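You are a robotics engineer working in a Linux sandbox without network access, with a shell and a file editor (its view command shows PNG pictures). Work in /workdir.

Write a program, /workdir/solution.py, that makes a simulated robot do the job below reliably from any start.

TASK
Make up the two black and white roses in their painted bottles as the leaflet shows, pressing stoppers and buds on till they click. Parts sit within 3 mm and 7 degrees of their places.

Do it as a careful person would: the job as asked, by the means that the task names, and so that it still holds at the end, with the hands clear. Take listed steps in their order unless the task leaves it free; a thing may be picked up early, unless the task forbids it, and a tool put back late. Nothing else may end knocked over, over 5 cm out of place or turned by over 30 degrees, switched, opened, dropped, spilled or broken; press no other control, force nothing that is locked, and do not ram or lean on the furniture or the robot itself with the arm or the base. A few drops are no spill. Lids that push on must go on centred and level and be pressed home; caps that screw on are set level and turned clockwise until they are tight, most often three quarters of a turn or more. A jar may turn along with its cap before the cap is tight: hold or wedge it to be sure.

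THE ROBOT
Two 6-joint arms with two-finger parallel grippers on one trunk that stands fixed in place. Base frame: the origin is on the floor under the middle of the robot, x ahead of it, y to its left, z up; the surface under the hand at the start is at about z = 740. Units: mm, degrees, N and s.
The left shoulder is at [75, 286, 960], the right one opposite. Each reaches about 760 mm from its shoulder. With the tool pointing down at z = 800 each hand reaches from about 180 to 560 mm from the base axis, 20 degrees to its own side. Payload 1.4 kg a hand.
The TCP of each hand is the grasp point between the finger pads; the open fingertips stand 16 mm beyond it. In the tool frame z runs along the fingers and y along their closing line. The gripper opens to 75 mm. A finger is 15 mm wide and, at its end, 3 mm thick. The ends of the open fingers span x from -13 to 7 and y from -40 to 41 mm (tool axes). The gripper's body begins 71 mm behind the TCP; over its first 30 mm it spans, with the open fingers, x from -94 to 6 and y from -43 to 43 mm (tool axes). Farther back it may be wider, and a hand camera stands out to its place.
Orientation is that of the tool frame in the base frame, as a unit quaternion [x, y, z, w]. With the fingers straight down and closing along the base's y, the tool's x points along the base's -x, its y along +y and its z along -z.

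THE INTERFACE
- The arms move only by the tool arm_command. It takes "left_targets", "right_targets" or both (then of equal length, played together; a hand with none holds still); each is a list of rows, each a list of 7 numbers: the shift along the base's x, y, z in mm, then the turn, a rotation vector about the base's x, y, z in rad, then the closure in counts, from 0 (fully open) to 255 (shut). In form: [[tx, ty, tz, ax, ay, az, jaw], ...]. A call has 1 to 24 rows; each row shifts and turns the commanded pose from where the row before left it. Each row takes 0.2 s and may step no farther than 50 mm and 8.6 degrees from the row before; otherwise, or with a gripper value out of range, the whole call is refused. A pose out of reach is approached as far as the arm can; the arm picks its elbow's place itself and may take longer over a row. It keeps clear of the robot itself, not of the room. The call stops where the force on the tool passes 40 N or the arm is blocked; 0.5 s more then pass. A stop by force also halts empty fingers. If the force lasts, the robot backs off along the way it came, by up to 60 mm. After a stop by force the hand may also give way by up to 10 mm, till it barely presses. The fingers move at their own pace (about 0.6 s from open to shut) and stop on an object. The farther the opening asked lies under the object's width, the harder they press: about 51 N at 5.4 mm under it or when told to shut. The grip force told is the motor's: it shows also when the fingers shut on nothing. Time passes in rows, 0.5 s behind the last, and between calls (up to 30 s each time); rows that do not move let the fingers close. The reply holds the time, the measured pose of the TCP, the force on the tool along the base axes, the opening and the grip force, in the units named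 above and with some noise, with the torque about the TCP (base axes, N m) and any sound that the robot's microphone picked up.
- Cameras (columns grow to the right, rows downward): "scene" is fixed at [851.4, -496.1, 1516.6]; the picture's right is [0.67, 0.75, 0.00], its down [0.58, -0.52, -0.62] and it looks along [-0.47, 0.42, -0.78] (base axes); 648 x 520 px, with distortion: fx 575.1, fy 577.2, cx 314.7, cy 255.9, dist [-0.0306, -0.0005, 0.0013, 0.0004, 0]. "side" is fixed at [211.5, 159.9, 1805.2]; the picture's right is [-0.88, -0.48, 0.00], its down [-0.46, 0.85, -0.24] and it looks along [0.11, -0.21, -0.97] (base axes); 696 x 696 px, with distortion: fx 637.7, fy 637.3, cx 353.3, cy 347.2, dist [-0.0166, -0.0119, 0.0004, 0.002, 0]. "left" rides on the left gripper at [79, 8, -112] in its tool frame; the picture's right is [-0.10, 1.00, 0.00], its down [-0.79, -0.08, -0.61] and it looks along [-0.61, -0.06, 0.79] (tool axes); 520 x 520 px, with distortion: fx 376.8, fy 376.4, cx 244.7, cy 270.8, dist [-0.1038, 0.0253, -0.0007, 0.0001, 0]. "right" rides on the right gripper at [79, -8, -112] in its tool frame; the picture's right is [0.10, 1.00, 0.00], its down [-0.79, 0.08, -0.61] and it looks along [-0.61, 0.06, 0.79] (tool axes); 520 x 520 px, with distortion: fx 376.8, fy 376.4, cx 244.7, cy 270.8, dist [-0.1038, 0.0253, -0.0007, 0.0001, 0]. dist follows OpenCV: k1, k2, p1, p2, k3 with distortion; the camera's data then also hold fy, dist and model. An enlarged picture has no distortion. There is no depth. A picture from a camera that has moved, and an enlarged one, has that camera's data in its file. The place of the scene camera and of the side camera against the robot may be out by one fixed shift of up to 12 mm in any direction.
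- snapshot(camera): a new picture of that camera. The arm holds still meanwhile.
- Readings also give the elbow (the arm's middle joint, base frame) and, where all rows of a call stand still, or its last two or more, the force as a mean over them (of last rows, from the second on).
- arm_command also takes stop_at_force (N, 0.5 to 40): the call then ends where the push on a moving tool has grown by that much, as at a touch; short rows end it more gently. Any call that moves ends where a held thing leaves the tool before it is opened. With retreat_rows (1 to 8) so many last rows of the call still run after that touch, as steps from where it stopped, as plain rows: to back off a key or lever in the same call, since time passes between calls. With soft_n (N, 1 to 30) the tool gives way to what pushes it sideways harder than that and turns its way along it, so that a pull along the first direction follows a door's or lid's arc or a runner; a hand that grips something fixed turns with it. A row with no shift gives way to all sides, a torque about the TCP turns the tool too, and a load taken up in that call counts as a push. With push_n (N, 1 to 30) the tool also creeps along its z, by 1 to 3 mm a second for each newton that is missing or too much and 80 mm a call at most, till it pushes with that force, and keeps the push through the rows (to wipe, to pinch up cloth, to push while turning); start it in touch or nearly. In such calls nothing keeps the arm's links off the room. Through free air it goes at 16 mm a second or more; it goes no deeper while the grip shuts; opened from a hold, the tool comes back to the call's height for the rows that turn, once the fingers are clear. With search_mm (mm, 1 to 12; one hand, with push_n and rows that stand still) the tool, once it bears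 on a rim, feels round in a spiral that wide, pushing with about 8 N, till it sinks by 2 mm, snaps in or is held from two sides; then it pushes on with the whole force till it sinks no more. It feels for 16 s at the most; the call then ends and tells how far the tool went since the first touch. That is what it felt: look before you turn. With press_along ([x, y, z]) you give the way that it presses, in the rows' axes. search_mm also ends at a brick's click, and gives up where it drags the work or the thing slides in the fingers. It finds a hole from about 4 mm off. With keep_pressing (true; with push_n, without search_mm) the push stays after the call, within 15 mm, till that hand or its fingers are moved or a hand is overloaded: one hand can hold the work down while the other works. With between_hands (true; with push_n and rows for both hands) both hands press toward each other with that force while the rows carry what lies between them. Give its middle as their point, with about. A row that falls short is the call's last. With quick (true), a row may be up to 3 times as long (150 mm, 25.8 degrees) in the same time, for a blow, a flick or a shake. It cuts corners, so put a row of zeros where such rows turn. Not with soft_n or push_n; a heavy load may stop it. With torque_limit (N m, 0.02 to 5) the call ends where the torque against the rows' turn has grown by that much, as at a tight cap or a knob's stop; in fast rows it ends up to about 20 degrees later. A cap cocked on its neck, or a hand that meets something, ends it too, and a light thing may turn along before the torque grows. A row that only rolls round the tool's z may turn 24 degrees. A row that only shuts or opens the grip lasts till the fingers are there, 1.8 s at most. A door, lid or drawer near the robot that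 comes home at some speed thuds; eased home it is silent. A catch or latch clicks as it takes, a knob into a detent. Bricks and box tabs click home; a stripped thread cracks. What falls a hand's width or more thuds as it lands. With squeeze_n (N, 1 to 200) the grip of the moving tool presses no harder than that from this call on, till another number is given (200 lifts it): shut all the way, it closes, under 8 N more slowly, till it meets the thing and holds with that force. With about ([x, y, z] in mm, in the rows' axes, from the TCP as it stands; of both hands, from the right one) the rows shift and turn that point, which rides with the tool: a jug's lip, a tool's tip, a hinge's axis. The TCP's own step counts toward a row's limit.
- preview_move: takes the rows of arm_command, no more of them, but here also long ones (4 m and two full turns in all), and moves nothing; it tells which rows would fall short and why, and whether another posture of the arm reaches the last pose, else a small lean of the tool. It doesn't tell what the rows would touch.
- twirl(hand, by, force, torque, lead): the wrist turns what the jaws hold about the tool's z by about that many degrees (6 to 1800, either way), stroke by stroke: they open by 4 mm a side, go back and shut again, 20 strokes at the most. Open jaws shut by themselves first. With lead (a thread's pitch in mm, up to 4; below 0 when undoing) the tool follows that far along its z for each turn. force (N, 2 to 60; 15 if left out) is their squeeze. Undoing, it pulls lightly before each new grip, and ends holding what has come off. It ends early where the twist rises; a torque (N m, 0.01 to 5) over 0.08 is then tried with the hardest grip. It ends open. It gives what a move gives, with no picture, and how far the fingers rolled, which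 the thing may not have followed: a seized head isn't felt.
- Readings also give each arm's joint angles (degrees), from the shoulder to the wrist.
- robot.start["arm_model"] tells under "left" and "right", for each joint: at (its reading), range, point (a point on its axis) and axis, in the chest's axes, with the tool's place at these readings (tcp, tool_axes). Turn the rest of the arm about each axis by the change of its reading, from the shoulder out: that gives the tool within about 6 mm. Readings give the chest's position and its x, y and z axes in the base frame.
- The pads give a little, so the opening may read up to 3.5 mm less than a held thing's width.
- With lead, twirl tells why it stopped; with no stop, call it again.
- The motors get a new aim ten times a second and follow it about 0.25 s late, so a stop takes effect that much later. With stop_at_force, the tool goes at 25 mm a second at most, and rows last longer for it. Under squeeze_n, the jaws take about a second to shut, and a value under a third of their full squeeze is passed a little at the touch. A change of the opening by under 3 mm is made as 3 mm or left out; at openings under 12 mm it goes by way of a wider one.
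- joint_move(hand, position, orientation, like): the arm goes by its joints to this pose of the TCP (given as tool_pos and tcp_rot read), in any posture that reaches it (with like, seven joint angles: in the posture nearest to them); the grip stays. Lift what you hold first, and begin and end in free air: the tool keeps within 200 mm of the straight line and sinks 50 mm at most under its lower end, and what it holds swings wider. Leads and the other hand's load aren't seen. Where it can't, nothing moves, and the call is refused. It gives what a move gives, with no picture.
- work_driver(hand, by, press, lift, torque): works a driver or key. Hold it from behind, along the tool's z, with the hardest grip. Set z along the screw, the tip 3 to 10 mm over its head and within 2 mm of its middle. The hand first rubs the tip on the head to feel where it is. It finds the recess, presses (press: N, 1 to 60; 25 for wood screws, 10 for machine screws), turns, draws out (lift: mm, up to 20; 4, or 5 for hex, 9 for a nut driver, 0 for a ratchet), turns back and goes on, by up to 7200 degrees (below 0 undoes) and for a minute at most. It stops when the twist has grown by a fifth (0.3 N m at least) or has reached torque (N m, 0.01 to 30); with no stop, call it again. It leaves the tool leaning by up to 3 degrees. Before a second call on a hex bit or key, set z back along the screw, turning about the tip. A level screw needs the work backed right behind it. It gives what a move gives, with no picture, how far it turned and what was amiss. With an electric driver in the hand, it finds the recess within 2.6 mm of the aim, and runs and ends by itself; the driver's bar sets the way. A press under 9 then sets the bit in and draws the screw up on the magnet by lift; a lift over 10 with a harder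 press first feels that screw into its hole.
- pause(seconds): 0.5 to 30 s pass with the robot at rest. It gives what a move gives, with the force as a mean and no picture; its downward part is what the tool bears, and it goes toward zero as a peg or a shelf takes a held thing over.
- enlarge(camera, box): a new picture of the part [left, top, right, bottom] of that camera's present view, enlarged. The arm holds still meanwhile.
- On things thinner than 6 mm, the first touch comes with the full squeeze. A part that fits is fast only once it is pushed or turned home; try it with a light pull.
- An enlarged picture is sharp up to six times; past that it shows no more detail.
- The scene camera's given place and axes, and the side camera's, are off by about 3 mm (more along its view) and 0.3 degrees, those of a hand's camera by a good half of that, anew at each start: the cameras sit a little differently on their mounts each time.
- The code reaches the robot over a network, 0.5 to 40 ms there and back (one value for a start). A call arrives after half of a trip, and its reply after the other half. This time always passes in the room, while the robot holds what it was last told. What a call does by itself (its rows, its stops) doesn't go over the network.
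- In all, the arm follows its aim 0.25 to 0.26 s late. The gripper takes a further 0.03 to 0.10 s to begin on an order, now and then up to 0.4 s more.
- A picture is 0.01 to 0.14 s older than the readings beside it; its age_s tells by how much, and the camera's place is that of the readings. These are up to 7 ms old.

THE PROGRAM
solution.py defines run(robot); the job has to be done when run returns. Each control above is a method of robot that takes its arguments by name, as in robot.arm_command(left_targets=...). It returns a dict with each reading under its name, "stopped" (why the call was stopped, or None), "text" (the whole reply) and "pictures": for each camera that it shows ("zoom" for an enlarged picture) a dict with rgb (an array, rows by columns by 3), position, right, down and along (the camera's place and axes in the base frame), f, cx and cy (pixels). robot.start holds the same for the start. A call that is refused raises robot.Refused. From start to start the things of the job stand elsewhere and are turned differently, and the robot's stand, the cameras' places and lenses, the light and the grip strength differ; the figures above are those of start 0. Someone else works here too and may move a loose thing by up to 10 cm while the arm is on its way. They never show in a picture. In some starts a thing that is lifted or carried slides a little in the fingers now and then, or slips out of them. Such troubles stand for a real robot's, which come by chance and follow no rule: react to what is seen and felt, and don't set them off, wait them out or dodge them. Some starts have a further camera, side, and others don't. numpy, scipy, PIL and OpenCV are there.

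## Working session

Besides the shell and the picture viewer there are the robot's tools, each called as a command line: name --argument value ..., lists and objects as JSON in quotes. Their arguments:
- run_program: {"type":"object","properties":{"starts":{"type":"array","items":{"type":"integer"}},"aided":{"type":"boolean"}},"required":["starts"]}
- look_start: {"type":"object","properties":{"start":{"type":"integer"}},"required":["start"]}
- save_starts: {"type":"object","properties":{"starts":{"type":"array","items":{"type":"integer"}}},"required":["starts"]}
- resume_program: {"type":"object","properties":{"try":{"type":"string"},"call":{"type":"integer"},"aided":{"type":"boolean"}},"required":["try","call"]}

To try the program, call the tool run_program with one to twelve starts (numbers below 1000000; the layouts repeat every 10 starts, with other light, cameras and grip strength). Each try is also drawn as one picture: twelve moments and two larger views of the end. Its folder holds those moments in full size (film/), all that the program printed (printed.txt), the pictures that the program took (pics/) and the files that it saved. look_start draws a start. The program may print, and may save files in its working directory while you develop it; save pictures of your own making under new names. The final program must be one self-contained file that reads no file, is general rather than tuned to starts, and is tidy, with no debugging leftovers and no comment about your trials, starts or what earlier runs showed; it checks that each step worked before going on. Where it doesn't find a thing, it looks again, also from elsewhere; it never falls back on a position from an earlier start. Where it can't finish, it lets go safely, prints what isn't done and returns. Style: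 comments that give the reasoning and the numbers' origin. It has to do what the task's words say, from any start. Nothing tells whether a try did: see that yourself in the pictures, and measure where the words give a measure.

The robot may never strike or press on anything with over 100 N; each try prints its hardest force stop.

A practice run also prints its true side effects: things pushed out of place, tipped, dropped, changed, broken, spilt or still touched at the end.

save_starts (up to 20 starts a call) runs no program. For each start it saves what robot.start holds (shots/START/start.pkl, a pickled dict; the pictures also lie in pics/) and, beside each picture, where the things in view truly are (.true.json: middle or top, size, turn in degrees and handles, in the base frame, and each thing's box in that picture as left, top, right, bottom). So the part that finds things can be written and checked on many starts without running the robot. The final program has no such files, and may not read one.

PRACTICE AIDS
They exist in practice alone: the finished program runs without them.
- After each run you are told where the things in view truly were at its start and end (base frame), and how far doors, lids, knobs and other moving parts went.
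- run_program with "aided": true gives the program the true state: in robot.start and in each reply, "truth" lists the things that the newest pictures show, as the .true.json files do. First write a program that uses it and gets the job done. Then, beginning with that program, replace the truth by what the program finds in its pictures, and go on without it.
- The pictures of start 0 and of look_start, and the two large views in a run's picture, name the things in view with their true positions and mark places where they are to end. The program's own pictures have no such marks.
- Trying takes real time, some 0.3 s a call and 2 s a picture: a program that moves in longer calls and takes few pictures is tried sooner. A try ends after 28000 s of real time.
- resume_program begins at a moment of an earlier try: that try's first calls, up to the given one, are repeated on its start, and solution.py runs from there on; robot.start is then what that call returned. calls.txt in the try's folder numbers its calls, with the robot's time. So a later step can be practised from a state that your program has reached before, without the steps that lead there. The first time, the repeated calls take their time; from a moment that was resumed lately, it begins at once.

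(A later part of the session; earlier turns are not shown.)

```bash
cd /workdir; cat src/m_work.py | sed -n 290,545p
```

```text
        shown = (supports > FOUND) & (seen > 0.04)
        note("compare", part, *views, bodies=bodies, support=supports, seen=seen, fits=len(fits), moved=step_to(part.T, bodies[0].T),
             host=step_to(*(shifted(T, T[:3, :3] @ (part.seat[:3, 3] + self.bench.travel(part) * Z)) for T in (host.T, bodies[1].T))), slip=slips[-1])
        return back @ bodies[0].T, (back, back @ pose(p=-slips[-1])), shown[0], shown[1:].any(0)

    def adopt(self, arm, part, T, corrections):
        for looker, correction in zip((arm, arm.other), corrections):
            looker.trim(correction)
        part.T = T
        if arm.held:
            part.grip = inv(arm.tool) @ T

    def triangulate(self, arm, part, targets, frame, spread, slope, others_way=()):
        """Find a part against its host, the other hand looking on from as many places as it takes
        till two views from differing sides show both. frame: the middle and width of the pictures."""
        others, good = [], [carry(arm.tool @ arm.errors.mount, 0 * Z)]
        for _ in range(4):
            sides = unit((np.reshape(good, (-1, 3)) - frame[0]) * [1, 1, 0])

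            def rate(ways):
                cost = 60 * ((unit(ways * [1, 1, 0]) @ sides.T) ** 2).sum(1) + 0.3 * np.abs(90 - angle(ways, Z) - slope)
                return cost + sum(50 * np.exp(-angle(ways, view.eye - frame[0]) / 20) for view in others)

            self.watch(arm.other, targets, rate, others_way)
            others.append(self.look(arm.other, *frame))
            views = [self.look(arm, *frame), *others]
            T, corrections, shows_part, shows_host = self.compare(part, views, spread, (1, 2))
            good = [view.eye for view, both in zip(views, shows_part & shows_host) if both]
            if any(30 < angle(*((np.array(pair) - frame[0]) * [1, 1, 0])) < 150 for pair in itertools.combinations(good, 2)):
                return self.adopt(arm, part, T, corrections)
            if len(others) > 1 and not shows_part.any():
                break
        self.stale |= not shows_host.any()
        raise Trouble("the %s cannot be made out against the %s" % (part, part.host))

    def frame(self, arm, part):
        """The middle and width of pictures that show a held part and the mouth under it."""
        part.T = arm.tool @ part.grip
        mouth, top = self.mouth_pose(part)[:3, 3], carry(part.T, min(part.kind.length, 45) * Z)
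        low = mouth - (20 if part.host.kind is STEM else 14) * Z
        return (top + low) / 2, max(norm(top - low) + 16, np.ptp(part.shape.vertices[:, :2]) + 20)

    def hover(self, arm, part, plan):
        """Hold the part a little over its hole or the stem's tip, and measure where it is."""
        arm.take_up()
        frame = self.frame(arm, part)
        mouth = self.mouth_pose(part)[:3, 3]
        depths = [1, 3, 6] if part.host.kind is STEM else [-1]
        targets = {part: carry(part.T, np.outer([1, 6], Z)), part.host: mouth - np.outer(depths, Z)}
        way = arm.line_to(plan.goal @ inv(part.grip), spacing=35)
        self.triangulate(arm, part, targets, frame, self.grip_spread(arm), 35 if part.host.kind is BASE else 22, way)

    def line_up(self, arm, part, depth, play):
        """Poise the part so that a dip takes it through the middle of the ledge at that depth."""
        within = max(0.22, 0.35 * play)
        turned_within = np.array((1, 1, 0.4) if part.kind is PLATE else (1.3, 1.3, 2.0))
        poise = 1.6 if depth else POISE
        for attempt in range(5):
            ledge = shifted(self.mouth_pose(part), -depth * Z)
            down = arm.effect(ledge[:3, 3])[:3, 1]
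            goal = shifted(ledge, poise * down / down[2]) @ inv(part.grip)
            if norm(step_to(arm.tool, goal)[:3]) > 8:
                arm.glide(shifted(goal, 3 * Z), 1)
            ok = arm.settle(goal, part.grip[:3, 3], (within, within, 0.45 * poise), turned_within, down)
            arm.play([], 2)
            note("settled", ok=ok, miss=step_to(goal @ part.grip, arm.tool @ part.grip))
            frame = self.frame(arm, part)
            views = [self.look(looker, *frame) for looker in (arm, arm.other)]
            T, corrections, shows_part, _ = self.compare(part, views, self.grip_spread(arm), (0.2, 1))
            if not shows_part.any():
                return False
            self.adopt(arm, part, T, corrections)
            miss = step_to(shifted(self.mouth_pose(part), -depth * Z), part.T)
            note("lined", miss=miss, aim=miss[:3] - down * miss[2] / down[2])
            # A dip that fails does no harm, so the demands are eased from one look to the next.
            aimed = miss[2] < poise + 2 and norm(miss[:3] - down * miss[2] / down[2]) < 1.4 * within + 0.13 * attempt
            if miss[2] < -1.5 or aimed and (np.abs(miss[3:]) < (1.4 + 0.25 * attempt) * turned_within).all():
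                return True
        return False

    def depth(self, arm, part):
        """How far a held part has gone in."""
        part.T = arm.tool @ part.grip
        return self.mouth_pose(part)[2, 3] - part.T[2, 3]

    def enter(self, arm, part):
        """Work the part past each ledge. A light dip shows whether it is over the hole."""
        for depth, play in part.kind.ledges:
            beyond, dips = 4.5 if depth == part.kind.ledges[-1][0] else 2.8, 5 if play < 1 else 2
            while self.depth(arm, part) < depth + 0.55 * beyond:
                if not dips or not self.line_up(arm, part, depth, play):
                    return False
                arm.dip(part.grip[:3, 3], depth + beyond - self.depth(arm, part))
                note("dipped", force=arm.force, off=step_to(self.mouth_pose(part), part.T), passed=self.depth(arm, part) > depth + 0.55 * beyond)
                arm.relax()
                dips -= 1
        return True

    def lower(self, arm, part, drop):
        """Run the part down to so far above its place, in steps short enough to do no harm if it jams."""
        axis, mouth = part.host.T[:3, 2], self.mouth_pose(part)
        end, stalls = self.bench.travel(part) - drop, 0
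        while (depth := self.depth(arm, part)) < end - 2.5:
            arm.glide(shifted(mouth, -min(depth + 16, end) * axis) @ inv(part.grip), 2, spacing=4)
            note("down", force=arm.force, off=step_to(shifted(mouth, -min(depth + 16, end) * axis), arm.tool @ part.grip))
            if self.depth(arm, part) < min(depth + 6, end - 2.5):
                stalls += 1
                if stalls > 3:
                    return False
                arm.settle(shifted(mouth, (1 - self.depth(arm, part)) * axis) @ inv(part.grip), part.grip[:3, 3], (0.5, 0.5, 2), (1, 1, 2), tries=6)
                arm.dip(part.grip[:3, 3], min(4, end - self.depth(arm, part)))
        return True

    def press(self, arm, part):
        """Press a stopper or a bud home while it is still in the fingers. The click ends this."""
        self.park(arm.other)
        arm.set_gap(0, 5, squeeze_n=200)
        arm.held_gap = arm.gap
        for _ in range(3):
            seat = self.seated_pose(part)
            height = np.clip(self.bench.travel(part) - self.depth(arm, part) + 1, 0, PRESS_FIT)
            arm.settle(shifted(seat, height * Z) @ inv(part.grip), part.grip[:3, 3], (0.7, 0.7, 1.5), (1.3, 1.3, 3), tries=8)
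            arm.dip(part.grip[:3, 3], self.bench.travel(part) - self.depth(arm, part) + 1.5)
            note("landed", off=step_to(seat, arm.tool @ part.grip), gap=arm.gap)
            arm.push_down(seat[:3, 3] + part.kind.length / 4 * Z, 34)
            note("pressed", off=step_to(seat, arm.tool @ part.grip), gap=arm.gap)

    def put_in(self, arm, part, plan):
        """Bring a held part to its place and let go of it there; a stopper or a bud only once it has clicked."""
        above = shifted(plan.goal, (self.bench.travel(part) + HOVER) * Z)
        # Where petals stand round the fingers, it is let go a little higher than need be.
        drop = PRESS_FIT if part.kind in PRESSED else plan.drop + 1.5 * (plan.drop > 1)
        self.park(arm.other)
        self.move(arm, arm.errors.joints(above @ inv(part.grip)))
        arm.pressing, arm.clicked = part.kind in PRESSED, False
        try:
            for _ in range(3):
                self.hover(arm, part, plan)
                if self.enter(arm, part) and self.lower(arm, part, drop):
                    if not arm.pressing:
                        break
                    self.press(arm, part)
                arm.glide(shifted(self.mouth_pose(part), HOVER * Z) @ inv(part.grip))
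            else:
                raise Trouble("the %s would not go in" % part)
        except Click:
            pass
            note("click", off=step_to(self.seated_pose(part), arm.tool @ part.grip), force=arm.force, gap=arm.gap)
        finally:
            arm.pressing = False
        part.T = arm.tool @ part.grip
        self.let_go(arm, self.seated_pose(part))

    def check(self, arm, part):
        """See from two sides that the part sits in its place."""
        frame = part.middle, 2 * part.shape.radius + 50
        try:
            self.triangulate(arm, part, {part: carry(part.T, part.kind.skin[:10])}, frame, loose([2.5, 2.5, 3.5], 3, 6), 35)
        except Trouble:
            raise self.lost(part) from None
        miss = step_to(self.seated_pose(part), part.T)
        note("check", part, off=miss, tilt=angle(part.T[:3, 2], Z))
        if norm(miss[:3]) > 3.5 or norm(miss[3:]) > 6:
            raise Trouble("the %s does not sit right" % part)

    # ---- the whole of one part ----

    def planner(self, part):
        return Planner(self.bench, part, self.arms, self.rng)

    def advance(self, part):
        """Take the part one stage further; it is done when it sits in its place."""
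        note("attempt", part)
        for arm in self.arms:
            self.back_off(arm)
        arm = next((arm for arm in self.arms if arm.held), None)
        fresh = arm is None
        if fresh:
            if (part.T is None or self.stale) and not self.search(part):
                raise Trouble("the %s is not in sight" % part)
            self.inspect(part)
            self.plan = self.planner(part).plan()
            arm = self.plan.arm
            note("plan", part, arm=arm.name, pitch=np.degrees(np.arctan2(self.plan.grasp[2, 0], -self.plan.grasp[2, 2])), width=self.plan.hold.width, opening=self.plan.opening, drop=self.plan.drop, cost=self.plan.cost, goal=self.plan.goal[:3, 3], tilt=angle(self.plan.goal[:3, 2], Z))
            self.take(part, self.plan)
        part = arm.held
        known = self.check_grip(arm)
        slid = step_to(inv(self.plan.grasp), part.grip)
        if not (fresh and known and norm(slid[:3]) < 4 and norm(slid[3:]) < 8):
            self.plan = self.planner(part).onward(arm, self.plan.hold, known and fresh)
            note("replan", drop=self.plan.drop, cost=self.plan.cost, goal=self.plan.goal[:3, 3], slid=slid)
        if self.plan.drop is None:
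            return self.set_aside(arm, self.plan, 0 if known else 8)
        self.put_in(arm, part, self.plan)
        seated = part.T
        try:
            self.check(arm, part)
        except Trouble:
            # A click tells that it is home. So does its lying nowhere about, if the petals hide it.
            if part.kind not in PRESSED and (part.T is not None or part.host.kind is not STEM or self.search(part)):
                raise
            part.T = seated
        part.done = True

    def persist(self, step, goal_met, attempts=10):
        """Repeat a step, through whatever goes wrong, till its goal is met. False if it never is."""
        for attempt in range(attempts + 1):
            try:
                if goal_met():
                    return True
                if attempt < attempts:
                    step()
            except (Trouble, self.robot.Refused, ValueError) as mishap:      # the last: a fit that degenerates
                print("Trying again:", mishap)
                note("TROUBLE", what=repr(mishap), where=str([f.name + str(f.lineno) for f in traceback.extract_tb(mishap.__traceback__)][1:]))
        return False

    def hands_free(self):
        return not any(arm.held for arm in self.arms)

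    def work(self):
        """Do all that can be done, in the leaflet's order."""
        bench = self.bench
        if not self.persist(self.first_look, lambda: bench.board is not None, 3):
            return
        for part in bench.parts[1:] * (not bench.parts[0].done):
            self.persist(lambda: self.advance(part),
                         lambda: self.hands_free() and (part.T is None or not self.planner(part).will_be_shut_in()), 4)
        for part in bench.parts:
            if not self.persist(lambda: self.advance(part), lambda: part.done):
                return

    def withdraw(self):
        """Put down whatever is still held, and take both hands well away."""
        for arm in self.arms:
            self.back_off(arm)
        for arm in self.arms:
            if arm.held:
                self.check_grip(arm)
                self.set_aside(arm, self.planner(arm.held).onward(arm, self.plan.hold, False))
        for arm in self.arms:
            self.park(arm)


def run(robot):
    job = Job(robot)
    try:
        job.work()
    finally:
        if job.bench.board is not None:
            job.persist(job.withdraw, lambda: job.hands_free() and all(arm.parked for arm in job.arms), 4)
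        undone = [str(part) for part in job.bench.parts if not part.done]
        print("Not in place: " + ", ".join(undone) if undone else "Both roses are made up.")
```

```bash
cd /workdir; cat src/b_arm.py src/c_move.py
```

```text
# --------------------------------------------------------------------------------------
# The arms.  Joint vectors hold the six real joints as they are read: base, shoulder,
# elbow, wrist pitch, wrist swing, roll.
# --------------------------------------------------------------------------------------

OPEN = 75.0                                 # the widest opening of the fingers
REAL_JOINTS = [0, 1, 3, 4, 5, 6]            # the third of the seven that are told is rigid
PARKED = np.array([-25, -5, 95, 75, 90, -25.0])     # out to its own side, high over the bench
FLIP = np.diag([-1.0, 1.0, -1.0])           # the tool's axes when it points straight down


class Chain:
    """Forward and inverse kinematics of one arm. The lengths are those of arm_model."""

    LINKS = np.array([264.0, 252.24, 74.0])     # upper arm, forearm, wrist
    KINK = 13.76                                # the forearm's chord rises 60 mm in 245 mm
    SHOULDER = 20.0                             # ahead of the base joint's axis
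    TCP = np.array([-44.0, 0.0, -166.3])        # from where swing and roll axes cross

    def __init__(self, side, base=np.zeros(6), links=np.zeros(3)):
        self.side = side
        self.base = self.home = nudged(pose(p=[60, 300 * side, 960]), base)
        self.links = self.LINKS + links

    def frames(self, q):
        """The tool's pose, and for each joint a point on its axis and that axis."""
        q = np.moveaxis(np.asarray(q, float), -1, 0)
        yaw = self.base[:3, :3] @ about(Z, -self.side * q[0])
        shoulder = self.base[:3, 3] + self.SHOULDER * yaw[..., 0]
        elbow = shoulder + self.links[0] * (yaw @ about(Y, q[1]))[..., 2]
        wrist = elbow + self.links[1] * (yaw @ about(Y, q[1] + q[2] - 90 - self.KINK))[..., 0]
        pitch = yaw @ about(Y, q[1] + q[2] + q[3] - 180)
        cross = wrist - self.links[2] * pitch[..., 2]
        R = pitch @ about(X, self.side * (q[4] - 90)) @ about(Z, self.side * q[5])
        points = [self.base[:3, 3] + 0 * shoulder, shoulder, elbow, wrist, cross, cross]
        axes = [-self.side * yaw[..., 2], yaw[..., 1], yaw[..., 1], yaw[..., 1],
                self.side * pitch[..., 0], self.side * R[..., 2]]
        return pose(R @ FLIP, cross + R @ self.TCP), np.stack(points, -2), np.stack(axes, -2)

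    def forward(self, q):
        return self.frames(q)[0]

    def jacobian(self, q, point=None):
        """Shift of a point on the tool (the TCP if none) and turn, per degree of each joint."""
        T, points, axes = self.frames(q)
        point = T[:3, 3] if point is None else point
        return np.vstack([np.radians(np.cross(axes, point - points)).T, axes.T])

    def inverse(self, T):
        """Joints for tool poses, elbow up; NaN where the pose is too far away."""
        T = inv(self.base) @ T
        R = T[..., :3, :3] @ FLIP
        cross = T[..., :3, 3] - R @ self.TCP
        yaw = np.degrees(np.arctan2(cross[..., 1], cross[..., 0]))
        M = about(Z, -yaw) @ R
        pitch = np.arctan2(M[..., 0, 2], M[..., 2, 2])
        upper, fore, wrist = self.links
        out = norm(cross[..., :2]) - self.SHOULDER + wrist * np.sin(pitch)
        up = cross[..., 2] + wrist * np.cos(pitch)
        with np.errstate(invalid="ignore"):
            bend = np.arccos((out ** 2 + up ** 2 - upper ** 2 - fore ** 2) / (2 * upper * fore))
        lean = np.degrees(np.arctan2(out, up) - np.arctan2(fore * np.sin(bend), upper + fore * np.cos(bend)))
        elbow = np.degrees(bend) + self.KINK
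        return np.stack([-self.side * yaw, lean, elbow, np.degrees(pitch) + 180 - lean - elbow,
                         90 - self.side * np.degrees(np.arcsin(np.clip(M[..., 1, 2], -1, 1))),
                         self.side * np.degrees(np.arctan2(M[..., 1, 0], M[..., 1, 1]))], -1)


class Errors:
    """How the true arm differs from what its motors read. Each entry: usual value, spread."""

    PRIOR = {
        "zero": ([0] * 6, [1, 1, 1.5, 3, 3, 3]),                      # joint zeros, degrees
        "base": ([0] * 6, [7, 7, 4, 0.4, 0.6, 0.4]),                  # mm and degrees
        "links": ([0] * 3, [1.5] * 3),                                # mm
        "mount": ([0] * 6, [2, 2, 2, 0.25, 0.25, 0.25]),              # the camera on the hand
        "sag": ([0, 0.11, -0.15, 0.8, 0.9, 0], [1e-3, 0.06, 0.08, 0.25, 0.5, 1e-3]),  # degrees per N m
        "gain": ([0, -0.55, 0, 0, 0, 0], [0.15, 0.3, 0.25, 0.3, 0.2, 0.05]),       # degrees per radian
    }
    MEAN, SPREAD = (np.concatenate(column).astype(float) for column in zip(*PRIOR.values()))
    MIDDLE = np.array([25, 20, 90, 60, 90, 0])
    MASSES = [1.5, 1.0, 0.45, 0.4, 0.8]         # kg, estimates for the links from the upper arm out
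    HAND_MIDDLE = np.array([-35, 0, -100])      # where the hand's weight acts, in the tool's frame

    def __init__(self, side, mount, values=MEAN):
        ends = np.cumsum([len(mean) for mean, _ in self.PRIOR.values()])
        self.zero, base, links, shift, self.sag, self.gain = np.split(values, ends[:-1])
        self.values, self.chain, self.mount = values, Chain(side, base, links), nudged(mount, shift)

    def bend(self, q):
        """True minus read joint angles."""
        T, points, axes = self.chain.frames(q)
        middles = [(points[..., i, :] + points[..., i + 1, :]) / 2 for i in (1, 2, 3, 4)]
        middles.append(carry(T, self.HAND_MIDDLE))
        torque = np.zeros(np.shape(q))
        for i, (middle, mass) in enumerate(zip(middles, self.MASSES)):
            lever = (middle[..., None, :] - points[..., :i + 2, :]) / 1000
            torque[..., :i + 2] += (np.cross(lever, -9.81 * mass * Z) * axes[..., :i + 2, :]).sum(-1)
        return self.zero + self.sag * torque + self.gain * np.radians(q - self.MIDDLE)

    def tool(self, q):
        return self.chain.forward(q + self.bend(q))

    def joints(self, T):
        """The readings at which the tool truly has the pose T."""
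        true = self.chain.inverse(T)
        safe = np.nan_to_num(true)
        return true - self.bend(safe - self.bend(safe))


class Arm:
    """One arm: what it was told, what it reads, and where it truly is."""

    # A joint comes to rest this far behind its command (degrees), going down and going up. Friction
    # grows with the load: by the second table for each metre of lever that the hand's weight has.
    LAG = np.array([[0.50, 0.08, 0.62, 0.55, 0.56, 0.60], [0.53, 0.15, 0.14, 0.61, 0.62, 0.62]])
    LAG_GROWTH = np.array([[0, 3.4, 1.4, 5.1, 10.5, 6], [0, 2.5, 2.0, 3.0, 8, 5]])
    # A motor takes up its gear's play, and so reads this much too far, once its command leads by
    # about the second row's degrees. Both were measured by the shift of the hand's pictures.
    PLAY, PLAY_WIDTH = np.array([[0.17, 0.05, 0.04, 0.12, 0.12, 0.1], [0.13, 1.0, 0.8, 0.5, 0.5, 0.5]])
    # Degrees that each motor's loop gives to one N m (80 and 10 N m per radian), and that its gear adds.
    GIVE, FLEX = np.array([0.72] * 3 + [5.7] * 3), np.array([0.1] * 3 + [0.85] * 3)
    SLIP = np.array([0.15, 0.2, 0.4, 0.15, 0.06, 0.1])      # the scatter of one small step, degrees

    def __init__(self, robot, name):
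        self.robot, self.name = robot, name
        self.side = 1 if name == "left" else -1
        self.ideal = Chain(self.side)
        model = robot.start["arm_model"][name]
        self.limits = np.array(model["range"], float)[REAL_JOINTS]
        self.q = np.array(model["at"], float)[REAL_JOINTS]
        self.told, self.jaw = self.q.copy(), 0
        self.other, self.held, self.held_gap = None, None, 0.0
        self.pressing = self.clicked = False        # whether a click is awaited, and whether one was heard
        self.calls = 0                  # since its command was last set outright
        self.balance = np.ones(3)       # gains that take the colour cast out of its camera's pictures
        self.lens = robot.start["pictures"][name]
        self.given_mount = inv(self.ideal.forward(self.q)) @ camera_pose(self.lens)
        self.errors = Errors(self.side, self.given_mount)
        self.read(robot.start)

    def read(self, reply):
        """Take in a reply. Joints come in tenths of a degree; the tool's pose refines them."""
        coarse = np.array(reply[self.name + "_joint angles"], float)[REAL_JOINTS]
        tool = pose(Rotation.from_quat(reply[self.name + "_tcp_rot"]).as_matrix(), reply[self.name + "_tool_pos"])
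        noise = np.array([0.1] * 3 + [0.04] * 3 + [0.03] * 6)
        rows = np.vstack([self.ideal.jacobian(coarse), np.eye(6)]) / noise[:, None]
        misfit = np.r_[step_to(self.ideal.forward(coarse), tool), np.zeros(6)] / noise
        q = coarse + np.linalg.lstsq(rows, misfit, rcond=None)[0]
        self.q = q - self.PLAY * np.tanh((self.told - q) / self.PLAY_WIDTH)
        self.gap = reply[self.name + "_finger_gap"]
        self.grip = reply[self.name + "_finger_force"]
        self.force = np.array(reply[self.name + "_contact_force"], float)
        self.clicked |= any(sound in reply.get("text", "").partition("heard")[2] for sound in ("snap", "click"))

    @property
    def tool(self):
        return self.errors.tool(self.q)

    @property
    def parked(self):
        return np.abs(self.q - PARKED).max() < 4

    def trim(self, correction=None):
        """Move the arm's model so that it agrees with the pictures just here; with None, undo that."""
        chain = self.errors.chain
        chain.base = chain.home if correction is None else correction @ chain.base

    def play(self, path, rest=0, pace=1.0, **options):
        """Command the joints along a path, then stand still for so many rows. False if cut short."""
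        joints = [self.told]
        for q in path:
            ends = self.ideal.forward(np.linspace(joints[-1], q, 9))
            steps = step_to(ends[:-1], ends[1:])
            # A row may step 50 mm and 8.6 degrees; stay well under both.
            count = len(steps) * max(norm(steps[:, :3]).max() / 42, norm(steps[:, 3:]).max() / 7.5) / pace
            joints.extend(np.linspace(joints[-1], q, max(1, int(np.ceil(count))) + 1)[1:])
        joints = np.array(joints + [joints[-1]] * rest)
        poses = self.ideal.forward(joints)
        steps = step_to(poses[:-1], poses[1:])
        rows = [[*map(float, s[:3]), *map(float, np.radians(s[3:])), int(self.jaw)] for s in steps]
        for first in range(0, len(rows), 24):
            reply = self.robot.arm_command(**{self.name + "_targets": rows[first:first + 24]}, **options)
            self.told = joints[min(first + 24, len(rows))]
            self.read(reply)
            self.other.read(reply)          # an idle arm creeps toward its command
            self.calls += 1
            cut_short = reply["stopped"] or "out of reach" in reply["text"]
            if cut_short:
                note("cut short", why=str(reply["stopped"]), force=self.force)
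                self.take_up()
                self.other.take_up()
            if self.held:
                self.mind_load()
            if cut_short:
                return False
        return True

    def mind_load(self):
        part = self.held
        if self.gap < max(0.2 * self.held_gap, 1.5):
            self.held, part.last_seen, part.T, part.grip = None, self.tool[:3, 3], None, None
            raise Trouble("the %s slipped out of the fingers" % part)
        if self.gap < 0.75 * self.held_gap - 1:
            self.held_gap = self.gap
            raise Trouble("the %s slid in the fingers to where it is thinner" % part)
        if self.pressing and self.clicked:
            raise Click

    def take_up(self):
        """Set the command outright to where the arm is. A call that ends early leaves that of both
        arms somewhere unknown, and over many small steps it strays by some thousandths of a degree each."""
        self.told, self.calls = self.centred(), 0
        T = self.ideal.forward(self.told)
        try:
            self.read(self.robot.joint_move(hand=self.name, position=T[:3, 3].tolist(),
                                            orientation=Rotation.from_matrix(T[:3, :3]).as_quat().tolist(),
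                                            like=np.insert(self.told, 2, 0).tolist()))
        except self.robot.Refused:
            pass

    def set_gap(self, gap, rest=4, **options):
        self.jaw = int(round(255 * (1 - np.clip(gap, 0, OPEN) / OPEN)))
        self.play([], rest, **options)

    def lags(self, q):
        """How far each joint stays behind its command. It also sags under a part, which the controller ignores."""
        T, points, axes = self.ideal.frames(q)
        hand, part = ((np.cross(carry(T, [spot]) - points, Z) * axes).sum(-1)[..., None, :] / 1000
                      for spot in (Errors.HAND_MIDDLE, 0 * Z))
        weight = self.held.kind.weight if self.held else 0
        return self.LAG + self.LAG_GROWTH * np.abs(hand) + [[-1], [1]] * self.GIVE * weight * part

    def centred(self):
        """The command that leaves every joint in the middle of its friction band."""
        down, up = self.lags(self.q)
        return self.q + (up - down) / 2

    def relax(self, rest=1):
        """Take the load off whatever the tool bears on, and keep the joints from creeping."""
        self.play(np.linspace(self.told, self.centred(), 3)[1:], rest)

    def effect(self, point):
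        """How a point on the tool shifts and turns with each joint."""
        return self.errors.chain.jacobian(self.q + self.errors.bend(self.q), point)

    def go(self, path, rest=4, **options):
        """Run along the waypoints, each commanded far enough ahead, and come to rest at the last."""
        path = np.array(path)
        ways, lags = np.clip(np.diff(path, axis=0, prepend=[self.q]) / 0.1, -1, 1), self.lags(path)
        leads = ways * np.where(ways > 0, lags[:, 1], lags[:, 0])
        return self.play([self.q + leads[0], *(path + leads)], rest, **options)

    def line_to(self, goal, start=None, spacing=8.0):
        """The postures along the straight line of the tool to the goal."""
        start = self.tool if start is None else start
        step = step_to(start, goal)
        count = int(max(norm(step[:3]) / spacing, norm(step[3:]) / 3)) + 1
        return self.errors.joints(nudged(start, np.linspace(0, 1, count + 1)[1:, None] * step))

    def glide(self, goal, rest=3, spacing=8.0, **options):
        """Move the tool straight to the goal, at most so many mm a row."""
        path = self.line_to(goal, spacing=spacing)
        if np.isnan(path).any():
            raise Trouble("the %s arm cannot reach that far" % self.name)
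        return self.go(path, rest, **options)

    def settle(self, goal, point, within, turned_within=(2.5, 2.5, 2.5), way_on=Z, tries=14):
        """Work the tool toward the goal till a point on it is within so many mm along x, y and z.

        The joints stick and slip, so small steps are made by short pulses of the command, and the
        friction that each joint meets here is learnt on the way. The wrist steps most finely and
        makes up for the rest. A miss along way_on counts as a miss in height only.
        """
        scale = np.diag(1 / np.r_[np.ones(3) * within, turned_within])
        scale[:2, 2] = -scale[:2, :2] @ way_on[:2] / way_on[2]
        if self.calls > 60:
            self.take_up()
        middle, usual = self.centred(), self.lags(self.q).mean(0)
        band = np.tile(usual, (2, 1))
        choices = np.array(list(itertools.product((0, 1), repeat=6)))[1:]
        luck = np.random.default_rng(0).normal(size=(100, 1, 6))
        for _ in range(tries):
            tool, start = self.tool, self.q
            miss = scale @ np.r_[carry(goal, point) - carry(tool, point), step_to(tool, goal)[3:]]
            if max(norm(miss[:2]), np.abs(miss[2:]).max()) < 1:
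                return True
            # Among all sets of joints, move the one that is likeliest to end within the bounds.
            weight = np.array([1, 1, 1, 1.6, 1.6, 1.6])
            effect, miss = scale @ self.effect(carry(tool, point)) * weight[:, None], miss * weight
            steps = np.linalg.pinv(effect * choices[:, None]) @ miss * choices
            made = steps + luck * (self.SLIP + 0.1 * np.abs(steps)) * choices
            left = miss - made @ effect.T
            want = steps[np.argmax((1 / (1 + norm(left[..., :2]) ** 6 + (left[..., 2:] ** 6).sum(-1))).mean(0))]
            way = np.sign(want)
            sides = (way > 0).astype(int), np.arange(6)
            middle = np.where(way, self.centred(), middle)
            push = want + way * band[sides]
            # The motors' lag passes on little more than half of a pulse that lasts one row.
            short = np.abs(want) < 0.35
            rows = [middle + np.where(short, 0, push * share) for share in (0.6, 1)] if not short.all() else []
            self.play(rows + [middle + np.where(short, 1.8 * push, push), middle + want], 1)
            band[sides] += 0.7 * np.clip((want - (self.q - start)) * way, -0.2, np.where(short, 0.2, 0.5))
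            band = np.clip(band, 0.6 * usual, 1.6 * usual)
            middle = np.where((way != 0) | (np.abs(self.centred() - middle) > 0.6 * usual), self.centred(), middle)
        return False

    def dip(self, point, depth):
        """Lower a point on the tool by the shoulder alone, for then no other joint can stick or jump.
        Returns how far it sank. If it meets something, it bears on that with 4 N at most."""
        height, middle, shoulder = carry(self.tool, point)[2], self.centred(), np.eye(6)[1]
        per_mm, band = -1 / self.effect(carry(self.tool, point))[2, 1], self.lags(self.q).mean(0)
        for extra in (1, 3.5, 6, 8.5):          # the arm gives about 2 mm to each newton
            self.play(np.linspace(self.told, middle + shoulder * (band + (depth + extra) * per_mm), 4)[1:], 2)
            sunk = height - carry(self.tool, point)[2]
            if sunk > depth - 1:
                break
        return sunk

    def push_down(self, point, most):
        """Bear straight down on a point, harder and harder up to so many N, and ease off again.

        A lower command alone would also shove sideways, the wrist being so much softer than the
        arm. So each joint is commanded ahead by what it gives under its share of the force, and
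        the wrist steers against any drift that remains.
        """
        start, rest, effect = self.q, self.centred(), self.effect(point)[:3]
        torque, steer = np.degrees(-effect[2]) / 1000, np.zeros(6)
        flexed = effect @ (torque * self.FLEX)          # how the tool seems to move with each newton
        note("press", levers=torque * 1000, q=start)
        for force in np.arange(4, most + 1, 2.0):
            whole = self.play([rest + steer + force * torque * (self.GIVE + self.FLEX)], 1)
            moved = effect @ (self.q - start)
            drift = (moved - np.clip(moved[2] / flexed[2], 0, force - 4) * flexed)[:2]
            note("push", force=force, felt=self.force, moved=moved, drift=drift, steer=steer[3:5])
            if not whole or norm(drift) > 8:
                break
            steer[3:5] -= 0.7 * np.linalg.solve(effect[:2, 3:5], drift - unit(drift) * min(norm(drift), 1.0))
        self.play(np.linspace(self.told, rest, 6)[1:], 1)

    def solids(self):
        tool = self.tool
        return [solid.at(tool) for solid in finger_solids(self.gap) + HAND_SOLIDS]

    def vantages(self, targets, distances, rng):
        """Random postures that put each target into the upper part of the camera's picture, clear
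        of the fingers. Returns them (NaN if out of reach) and the camera's poses."""
        count, mount = len(targets), self.errors.mount
        along = unit(rng.normal(size=(count, 3)))
        along[:, 2] = -np.abs(along[:, 2])
        in_camera = np.c_[rng.uniform(-0.3, 0.3, count), rng.uniform(-0.48, -0.22, count), np.ones(count)]
        R = turn(along * rng.uniform(-180, 180, (count, 1))) @ swing(in_camera @ mount[:3, :3].T, along)
        eyes = targets - along * rng.uniform(*distances, (count, 1))
        T = pose(R, eyes - R @ mount[:3, 3])
        return self.errors.joints(T), T @ mount

    def look(self, point=None, width=None):
        """A picture from the hand's camera: all of it, or so many mm wide round a point."""
        T = self.tool @ self.errors.mount
        if point is None:
            picture = self.robot.snapshot(camera=self.name)["pictures"][self.name]
        else:
            lens, seen = self.lens, carry(inv(T), point)
            flat = seen[:2] / seen[2]
            middle = lens["f"] * flat * (1 + lens["dist"][0] * flat @ flat) + [lens["cx"], lens["cy"]]
            size = np.array(lens["rgb"].shape[1::-1])
            # Past six times an enlargement shows no more detail.
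            half = int(np.clip(lens["f"] * width / seen[2] / 2, size.min() / 12, size.min() / 2 - 2))
            middle = np.clip(middle, half, size - half - 1).astype(int)
            corners = [int(c) for c in (*(middle - half), *(middle + half))]
            picture = self.robot.enlarge(camera=self.name, box=corners)["pictures"]["zoom"]
        return View(picture, T, self)
```

```bash
cd /workdir; cat src/h_kit.py src/j_bench.py; cat tmp/spy.py tmp/e11.py
```

```text
# --------------------------------------------------------------------------------------
# The kit. Sizes were measured by fitting these shapes to close-ups. Every part has its own
# z along the way it stands in the finished rose, and z = 0 at its foot.
# --------------------------------------------------------------------------------------

def lathe(profile, count=20):
    return np.array([ring(max(r, 0.01), z, count) for r, z in profile])


def tube(radius, height):
    return lathe([(BORE, 0), (radius, 0), (radius, height), (BORE, height)])


def slab(outline, low, high):
    outline = np.array(outline, float)
    middle = outline.mean(0)
    return np.array([np.c_[middle + (outline - middle) * scale, np.full(len(outline), z)]
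                     for scale, z in ((1e-3, low), (1, low), (1, high), (1e-3, high))])


def block(length, width, low, high, x=0.0):
    return slab(np.array([(1, 1), (-1, 1), (-1, -1), (1, -1)]) * [length / 2, width / 2] + [x, 0], low, high)


def cup_shape(petals, radius, height):
    """A bowl with a scalloped rim, each petal starting inside the last one, round a hub."""
    across = np.tile(np.arange(-4, 4) / 4, petals)
    around = np.linspace(0, 2 * np.pi, 8 * petals, endpoint=False) - np.pi / petals
    levels = np.array([0, 0.08, 0.22, 0.45, 0.72, 1])[:, None]
    rise = levels * (1 - 0.13 * across ** 2 * levels)
    r = 6.6 + (radius - 6.6) * np.interp(rise, levels[:, 0], [0, 0.34, 0.57, 0.76, 0.9, 1])
    r += 0.6 * np.where(across == -1, 0, across) * rise
    outer, inner = (np.stack([(r - wall) * np.cos(around), (r - wall) * np.sin(around),
                              height * rise + wall * (1 - levels)], -1) for wall in (0, 1.2))
    return Shape(tube(6.6, 6), np.concatenate([outer, inner[::-1]]))


def leaf_blades():
    along = 39.2 * np.array([0, 0.1, 0.25, 0.4, 0.55, 0.7, 0.85, 1])
    half = np.array([1.6, 6.5, 9.5, 10.4, 9.8, 8, 5.1, 0.8])
    blade = slab(np.r_[np.c_[along, -half], np.c_[along, half][::-1]], -0.6, 0.6)
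    blade = carry(pose(about(Y, -37.4), [6.2, 0, 4.6]), blade)
    return [blade, blade * [-1, -1, 1]]


class Hold:
    """A way to hold a part: the fingers close across its axis, on the hull with that number.

    width: its size between the fingers.  heights: where along the axis they may take it, and
    bite: how far they should reach past that place.  pitches: least, best and greatest lean of the
    tool against the axis, negative toward the camera's side.  sides: the first direction from
    which it grips well and the step to the next (degrees).  cost: how much it is second best.
    """

    def __init__(self, width, heights, pitches, bite=5, sides=(0, 6), hull=0, cost=0):
        self.width, self.heights, self.pitches = width, heights, pitches
        self.bite, self.sides, self.hull, self.cost = bite, sides, hull, cost

    def grasps(self, rng, count, anyhow):
        """Random poses of the tool in the part's frame, and a cost for each. To be moved only, it may be
        taken anyhow: at any pitch, and so much askew that it turns a little as the fingers shut."""
        least, best, greatest = self.pitches
        pitch = rng.uniform(*((-180, 180) if anyhow else (least, greatest)), count)
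        skew = rng.normal(size=(count, 3)) * 7 * anyhow * rng.integers(2, size=(count, 1))
        short = self.bite * rng.uniform(-1, 1, count).clip(0)
        R = turn(skew) @ about(Z, self.sides[0] + self.sides[1] * rng.integers(360, size=count)) @ about(Y, pitch) @ FLIP
        places = np.outer(rng.uniform(*self.heights, count), Z) - (TIP - self.bite + short)[:, None] * R[..., 2]
        return pose(R, places), self.cost + 12 * short / self.bite + (norm(skew) if anyhow else 0.4 * np.abs(pitch - best))


class Kind:
    """What all parts of one sort have in common.

    hulls: convex solids round it.  period: after how many degrees it looks the same.
    squeeze: the grip (N) that it is held with.  rise: how much it adds to the stack on the stem.
    ledges: at what depths it can catch on its way in, and how far off centre it may be there.
    weight: in N, as the sag of the joints shows it; only that of the bottles matters.
    """

    def __init__(self, name, shape, hulls, holds, period=0, squeeze=12, rise=0, ledges=((0, 1.6),), weight=0):
        self.name, self.shape, self.hulls, self.holds = name, shape, hulls, holds
        self.period, self.squeeze, self.rise, self.ledges, self.weight = period, squeeze, rise, ledges, weight
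        self.length = shape.vertices[:, 2].max()
        self.end_over_end = pose(about(X, 180), self.length * Z)
        wrap = ConvexHull(shape.vertices)
        self.rim = shape.vertices[wrap.vertices]
        # It can rest on each facet of its wrapping that has its centre of gravity over it.
        centre = np.average(shape.triangles.mean(1), 0, shape.areas)
        downs, offsets = wrap.equations[:, :3], wrap.equations[:, 3]
        feet = centre - (downs @ centre + offsets)[:, None] * downs
        self.rests = downs[((feet @ downs.T + offsets).max(1) < 0.02) & (downs[:, 2] < 0.5)]
        # A few dozen points, well spread over its skin, stand for it when it is carried.
        start, end = shape.vertices[shape.ends.T]
        points = np.vstack([start + share * (end - start) for share in (0, 0.3, 0.7)])
        self.skin = points[:1]
        while len(self.skin) < 36:
            self.skin = np.vstack([self.skin, points[norm(points[:, None] - self.skin).min(1).argmax()]])

    def apart(self, R, other):
        """By how many degrees orientations differ, as far as that shows in the outline."""
        tilt = angle(R[..., 2], other[:, 2])
        return np.maximum(tilt, 90 - np.abs(angle(R[..., 0], other[:, 0]) - 90)) if self.period == 180 else tilt


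def bottle(shoulder, top, heights):
    wall = [(21.3, 0), (22.8, 2), *shoulder, (11.5, top - 6), (12.3, top - 5), (12.3, top)]
    shape = Shape(lathe([(0, 0), *wall, (9.05, top), (9.05, top - 25), (0, top - 25)], 24))
    hulls = [turned([(22.8, 0), *shoulder[:-1]]), turned([(11.5, top - 22), (11.5, top)])]
    return Kind("bottle", shape, hulls, [Hold(45.4, heights, (-80, -25, 35), 12)], squeeze=40,
                ledges=((0, 1.8), (5, 0.4)), weight=top / 110)


def cup(name, petals, radius, height):
    hull = turned([(6.6, 0), (0.7 * radius, 0.25 * height), (radius, 0.8 * height), (radius, height)])
    hold = Hold(2 * radius - 1, (height - 4.5, height - 3), (-65, -20, 35), sides=(0, 18 if petals % 2 else 6))
    return Kind(name, cup_shape(petals, radius, height), [hull], [hold], 360 // petals, squeeze=7, rise=6)


BORE, CORK, CAP_TOP, ROD_TOP, BUD_BORE = 3.55, 14.0, 26.0, 115.2, 10.0
BASE_HEIGHT, SOCKET_DEPTH, SLOT_DEPTH = 28.0, 16.0, 15.0
SOCKETS, SLOT = [(8, 52), (8, -52)], (-33, 0)

BASE = Kind("base", Shape(block(90, 190, 0, BASE_HEIGHT),
                          loops=[block(4.6, 51, 0, BASE_HEIGHT, SLOT[0])[2],
                                 *(ring(23.2, BASE_HEIGHT, 24, middle) for middle in SOCKETS)]),
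            [box((-45, 45), (-95, 95), (0, BASE_HEIGHT))], [], 180)
PLATE = Kind("name plate", Shape(block(3.8, 50, 0, 40)), [box((-2, 2), (-25, 25), (0, 40))],
             [Hold(50, (29, 32), (-60, -25, 20), 6, (0, 180)), Hold(3.8, (32, 34), (-45, -25, 20), 9, (90, 180), cost=15)],
             180, squeeze=20, ledges=((0, 0.4),))
TALL_BOTTLE = bottle([(22.8, 65), (20.8, 73), (16.7, 81), (12.7, 89), (11.5, 97)], 114.8, (42, 58))
SHORT_BOTTLE = bottle([(22.8, 48.4), (22.5, 56.4), (18.5, 64.4), (13.2, 72.4), (11.55, 80.4)], 94.8, (36, 48))
STEM = Kind("stopper stem", Shape(lathe([(0, 0), (6.45, 0), (7.95, 2.7), (7.95, CORK), (12.3, CORK), (12.3, CAP_TOP - 0.8),
                                         (11.5, CAP_TOP), (2.95, CAP_TOP), (2.95, ROD_TOP - 1.8), (1.9, ROD_TOP), (0, ROD_TOP)])),
            [turned([(12.3, CORK), (12.3, CAP_TOP)]), turned([(3, CAP_TOP), (3, ROD_TOP)], count=6)],
            [Hold(5.9, (38, 46), (-68, -20, -8), hull=1), Hold(24.6, (21, 22), (-60, -45, 30), 4, cost=25)], squeeze=30)
CAP = Kind("cap of a stem", Shape(lathe([(0, CORK), (12.3, CORK), (12.3, CAP_TOP), (0, CAP_TOP)])), [], [])
SPRIG = Kind("leaf sprig", Shape(tube(6.6, 20), *leaf_blades()),
             [turned([(6.6, 0), (6.6, 20)], count=8), *(Solid(blade.reshape(-1, 3)) for blade in leaf_blades())],
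             [Hold(13.2, (14.5, 16.5), (-55, -28, 20)), Hold(13.2, (17, 21), (-55, -28, 20), cost=25)], 180, rise=20)
SLEEVE = Kind("sleeve", Shape(tube(6.25, 28)), [turned([(6.25, 0), (6.25, 28)], count=8)],
              [Hold(12.5, (17, 21), (-65, -25, 35)), Hold(12.5, (6, 17), (-65, -25, 35), cost=25)], rise=28)
CALYX = Kind("calyx", Shape(lathe([(BORE, 0), (6.57, 0), (7.9, 2.8), (11.6, 8), (11.6, 10), (BORE, 10)], 10)),
             [turned([(6.6, 0), (11.6, 8), (11.6, 10)], count=10)],
             [Hold(22.1, (8.5, 9.5), (-65, -15, 35), 4, (0, 36))], 36, rise=10)
LARGE_CUP, MEDIUM_CUP, SMALL_CUP = cup("large cup", 5, 28.25, 27), cup("medium cup", 5, 21.85, 27), cup("small cup", 4, 15.4, 24.6)
BUD = Kind("bud", Shape(lathe([(3.5, BUD_BORE), (3.5, 0.9), (4.4, 0), (6.2, 0), (8.4, 7.6), (8.55, 26), (6.6, 30.8), (5, 30.8),
                               (5, 31.8), (0, 31.8), (0, BUD_BORE)])),
           [turned([(6.2, 0), (8.5, 7.6), (8.5, 26), (6, 31.8)], count=8)],
           [Hold(17, (23, 27), (-70, -25, 35), 4), Hold(17, (9, 23), (-70, -25, 35), cost=25)], squeeze=15)
PRESSED = (STEM, BUD)


class Part(Body):
    """One thing of the job. T is None till it has been found."""

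    def __init__(self, kind, colour, T=None):
        super().__init__(kind.shape, T, None if kind in (BASE, STEM, TALL_BOTTLE, SHORT_BOTTLE) else colour)
        self.kind, self.colour = kind, colour
        self.grip = None            # its pose in the tool's frame while it is held
        self.host, self.seat = None, None       # what it goes on, and its pose there
        self.done = False
        self.last_seen = np.array([425, 0, 760])

    def __str__(self):
        return self.colour + " " + self.kind.name

    def solids(self):
        return [hull.at(self.T) for hull in self.kind.hulls]


# --------------------------------------------------------------------------------------
# The bench: the furniture and the parts.
# --------------------------------------------------------------------------------------

TABLE_TOP, BOARD_TOP = 740.0, 749.0
TABLE = box((200, 1300), (-900, 900), (600, TABLE_TOP))
# What has not been looked at counts as solid. On their way the arms also keep above the height of
# the small parts, since these may have been moved.
BEYOND = [box((200, 1300), (490, 900), (0, 875)), box((200, 1300), (-900, -490), (0, 875)), box((790, 1300), (-900, 900), (0, 1010))]
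LOW_GROUND = box((200, 1300), (-900, 900), (600, BOARD_TOP + 28))
# The board and what is fixed on it, as measured in pictures from where the marble base first stands.
BOARD = box((-143, 150), (-360, 360), (-30, 0))
PEGS = [(x, side * y) for side in (1, -1) for x, y in ((5, 160), (-86, 160), (5, 240), (-86, 240), (96, 320), (5, 320), (-86, 320))]
HOLDERS = {(PLATE, "black"): (120, 0, 3), (STEM, "black"): (100, 240, 3), (STEM, "white"): (100, -240, 3)}
BLOCKS = [box((108, 132), (-35, 35), (0, 17.7)), *(box((83, 117), (y - 17, y + 17), (0, 14.4)) for y in (240, -240))]
FITTINGS = [BOARD, *BLOCKS, *(turned([(4, 0), (4, 12)], peg, 6) for peg in PEGS)]


class Bench:
    def __init__(self):
        self.base = Part(BASE, "white")
        self.board = None           # the frame of the FITTINGS
        self.leaflet, self.clutter = UNSEEN[1], []
        self.parts = []             # in the leaflet's order
        self.add(PLATE, "black", self.base, pose(p=[*SLOT, BASE_HEIGHT - SLOT_DEPTH]))
        bottles = [self.add(kind, colour, self.base, pose(p=[*socket, BASE_HEIGHT - SOCKET_DEPTH]))
                   for kind, colour, socket in zip((TALL_BOTTLE, SHORT_BOTTLE), ("pink", "blue"), SOCKETS)]
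        stems = [self.add(STEM, colour, host, pose(p=(host.kind.length - CORK) * Z))
                 for colour, host in zip(("black", "white"), bottles)]
        height = CAP_TOP
        for kind, *colours in ((SPRIG, "green", "green"), (SLEEVE, "green", "green"), (CALYX, "green", "green"),
                               (LARGE_CUP, "white", "black"), (MEDIUM_CUP, "black", "white"),
                               (SMALL_CUP, "white", "black"), (BUD, "black", "white")):
            for colour, stem in zip(colours, stems):
                self.add(kind, colour, stem, pose(about(Z, 90), (ROD_TOP - BUD_BORE if kind is BUD else height) * Z))
            height += kind.rise

    def add(self, kind, colour, host, seat):
        part = Part(kind, colour)
        part.host, part.seat = host, seat
        self.parts.append(part)
        return part

    def standing(self, without=()):
        """All parts whose place is known and that no hand holds."""
        return [part for part in [self.base, *self.parts] if part.T is not None and part.grip is None and part not in without]

    def screens(self, without=()):
        """What may hide a part from a camera."""
        return self.standing(without) + [block.at(self.board) for block in BLOCKS]

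    def solids(self, without=()):
        return [TABLE, *BEYOND, self.leaflet, *self.clutter, *(solid.at(self.board) for solid in FITTINGS),
                *(solid for part in self.standing(without) for solid in part.solids())]

    def place_of(self, part):
        """The pose that a part is to have: along its host's axis, and turned as the base is."""
        host = part.host.T
        return pose(swing(self.base.T[:3, 2], host[:3, 2]) @ self.base.T[:3, :3], host[:3, 3]) @ part.seat

    def when_due(self, part):
        """The bench as it will stand when a part's turn has come, and that part on it."""
        later, number = Bench(), self.parts.index(part)
        later.base.T, later.board, later.leaflet, later.clutter = self.base.T, self.board, self.leaflet, self.clutter
        for n, (own, twin) in enumerate(zip(self.parts, later.parts)):
            twin.T = later.place_of(twin) if n < number and not own.done else own.T
        return later, later.parts[number]

    def is_due(self, part):
        return all(other.done for other in self.parts[:self.parts.index(part)])

    def travel(self, part):
        """How far it goes from the mouth of its hole, or the tip of the stem, to its place."""
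        return part.host.kind.length - part.seat[2, 3]


import pickle,time
class Spy:
    def __init__(s,robot):
        s.r=robot;s.start=robot.start;s.Refused=robot.Refused;s.calls=0;s.truth={};s.log=[];s.clock=0
        s.note(robot.start)
    def note(s,rep):
        for t in rep.get('truth') or []: s.truth[(t['name'],tuple(t.get('centre',())))]=t
        s.latest=rep.get('truth') or getattr(s,'latest',[]);s.clock=rep.get('clock',s.clock)
    def __getattr__(s,n):
        f=getattr(s.r,n)
        def g(**k):
            rep=f(**k);s.calls+=1;s.note(rep);s.log.append((n,k,{a:b for a,b in rep.items() if a!='pictures'}));return rep
        return g
def vd(v): return dict(rgb=v.rgb,K=v.K,T=v.T,arm=v.arm.name,q=v.q,screens=[s.corners for s in v.screens])
def dump(arms,views,name,**kw):
    pickle.dump(dict(start={k:v for k,v in arms[0].robot.start.items()},views=[vd(v) for v in views],**kw),open(name,'wb'))
import io,os,sys,traceback,copy
NOTES=[];SPY=[None];SHOTS=[0]
def overlay(view,bodies,others):
    im=(255*(view.rgb/255.)**.7).astype(np.uint8).copy()
    for b,c in zip(bodies,((255,0,0),(0,255,255),(255,255,0))):
        if b is None or b.T is None: continue
        P,_=b.outline(view,[o for o in others if o is not b and o is not None and o.T is not None],260)
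        for x,y in view.project(P+getattr(view,'slips',{}).get(id(b.shape),0))[0]: cv2.circle(im,(int(x*16),int(y*16)),10,c,-1,16,4)
    return im
TR=[0]
def note(tag,*things,**kw):
    if tag=='slip':
        things[1].__dict__.setdefault('slips',{})[id(things[0].shape)]=things[2];return
    if tag=='survey':
        vs=kw.pop('views');P=kw.pop('points',None)
        if SPY[0]:
            job=JOB[0];dump(job.arms,vs,'survey.pkl' if P is not None else 'survey%d.pkl'%SPY[0].calls,errs=[a.errors.values for a in job.arms],P=P,truth=list(SPY[0].truth.values()))
    if tag=='lump' and SPY[0]: return
    if tag=='attempt' and SPY[0]: checkpoint(JOB[0])
    if tag=='TROUBLE':
        TR[0]+=1
        if TR[0]>globals().get('MAXT',99): open('log.txt','a').write('%d TROUBLE %s\n'%(SPY[0].calls,kw));raise KeyboardInterrupt('too many troubles')
    bodies=kw.pop('bodies',None)
    views=[v for v in things if isinstance(v,View)];parts=[p for p in things if isinstance(p,Part)]
    s=SPY[0];line='%4d %6.1f %s %s '%(s.calls if s else 0,s.clock if s else 0,tag,' '.join(map(str,parts)))
    for k,v in kw.items():
        line+='%s=%s '%(k,v if isinstance(v,(str,bool,np.bool_)) or v is None else str(np.round(np.asarray(v,float),2 if k in('support','seen') else 1).tolist()).replace(' ',''))
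    if views and s:
        os.makedirs('ov',exist_ok=True);SHOTS[0]+=1;line+='#%d'%SHOTS[0]
        b=bodies or parts[:1];rest=[p for p in JOB[0].bench.parts if p.done and p is not parts[0].host and all(p.shape is not c.shape for c in b)]
        ims=[cv2.resize(overlay(v,b,b+rest),(520,520)) for v in views]
        cv2.imwrite('ov/%03d.jpg'%SHOTS[0],np.hstack(ims)[...,::-1])
        job=JOB[0]
        pickle.dump(dict(tag=tag,views=[vd(v) for v in views],part=job.bench.parts.index(parts[0]) if parts and parts[0] in job.bench.parts else None,
            T=[p.T for p in [job.bench.base]+job.bench.parts],tools=[a.tool for a in job.arms],bodies=[c.T for c in b],done=[p.done for p in job.bench.parts]),open('ov/%03d.pkl'%SHOTS[0],'wb'))
    if s: open('log.txt','a').write(line+'\n')
    else: print(line)
JOB=[None]
class Pk(pickle.Pickler):
    def persistent_id(s,o):
        if isinstance(o,Spy) or type(o).__name__=="Fake": return 'robot'
        if isinstance(o,type) and globals().get(o.__name__) is o: return 'G'+o.__name__
        if isinstance(o,(Kind,Shape)):
            for n,v in globals().items():
                if v is o: return 'G'+n
                if isinstance(v,Kind) and v.shape is o: return 'S'+n
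        if isinstance(o,View): return 'none'
class Up(pickle.Unpickler):
    def persistent_load(s,p): return SPY[0] if p=='robot' else None if p=='none' else globals()[p[1:]] if p[0]=='G' else globals()[p[1:]].shape
def checkpoint(job):
    os.makedirs('ck',exist_ok=True);Pk(open('ck/%d.pkl'%SPY[0].calls,'wb')).dump((job,SPY[0].calls))
def restore(path):
    job,calls=Up(open(path,'rb')).load();JOB[0]=job
    if SPY[0]: SPY[0].calls=calls
    return job
RESUME=None;MAXT=9
_run=run;_init=Job.__init__
def _new(self,robot):
    if RESUME: self.__dict__.update(restore(RESUME).__dict__)
    else: _init(self,robot)
    JOB[0]=self
Job.__init__=_new
def run(robot):
    robot=SPY[0]=Spy(robot)
    try:
        _run(robot)
        print('calls',robot.calls,'clock',robot.clock)
    except BaseException as e:
        print(type(e).__name__,e,[f.name+str(f.lineno) for f in traceback.extract_tb(e.__traceback__)],robot.calls)
        tb=e.__traceback__
        while tb.tb_next: tb=tb.tb_next
        open('locals.txt','w').write('\n'.join('%s=%s'%(k,str(v)[:300]) for k,v in tb.tb_frame.f_locals.items()))
    pickle.dump(robot.log,open('calls.pkl','wb'))
```

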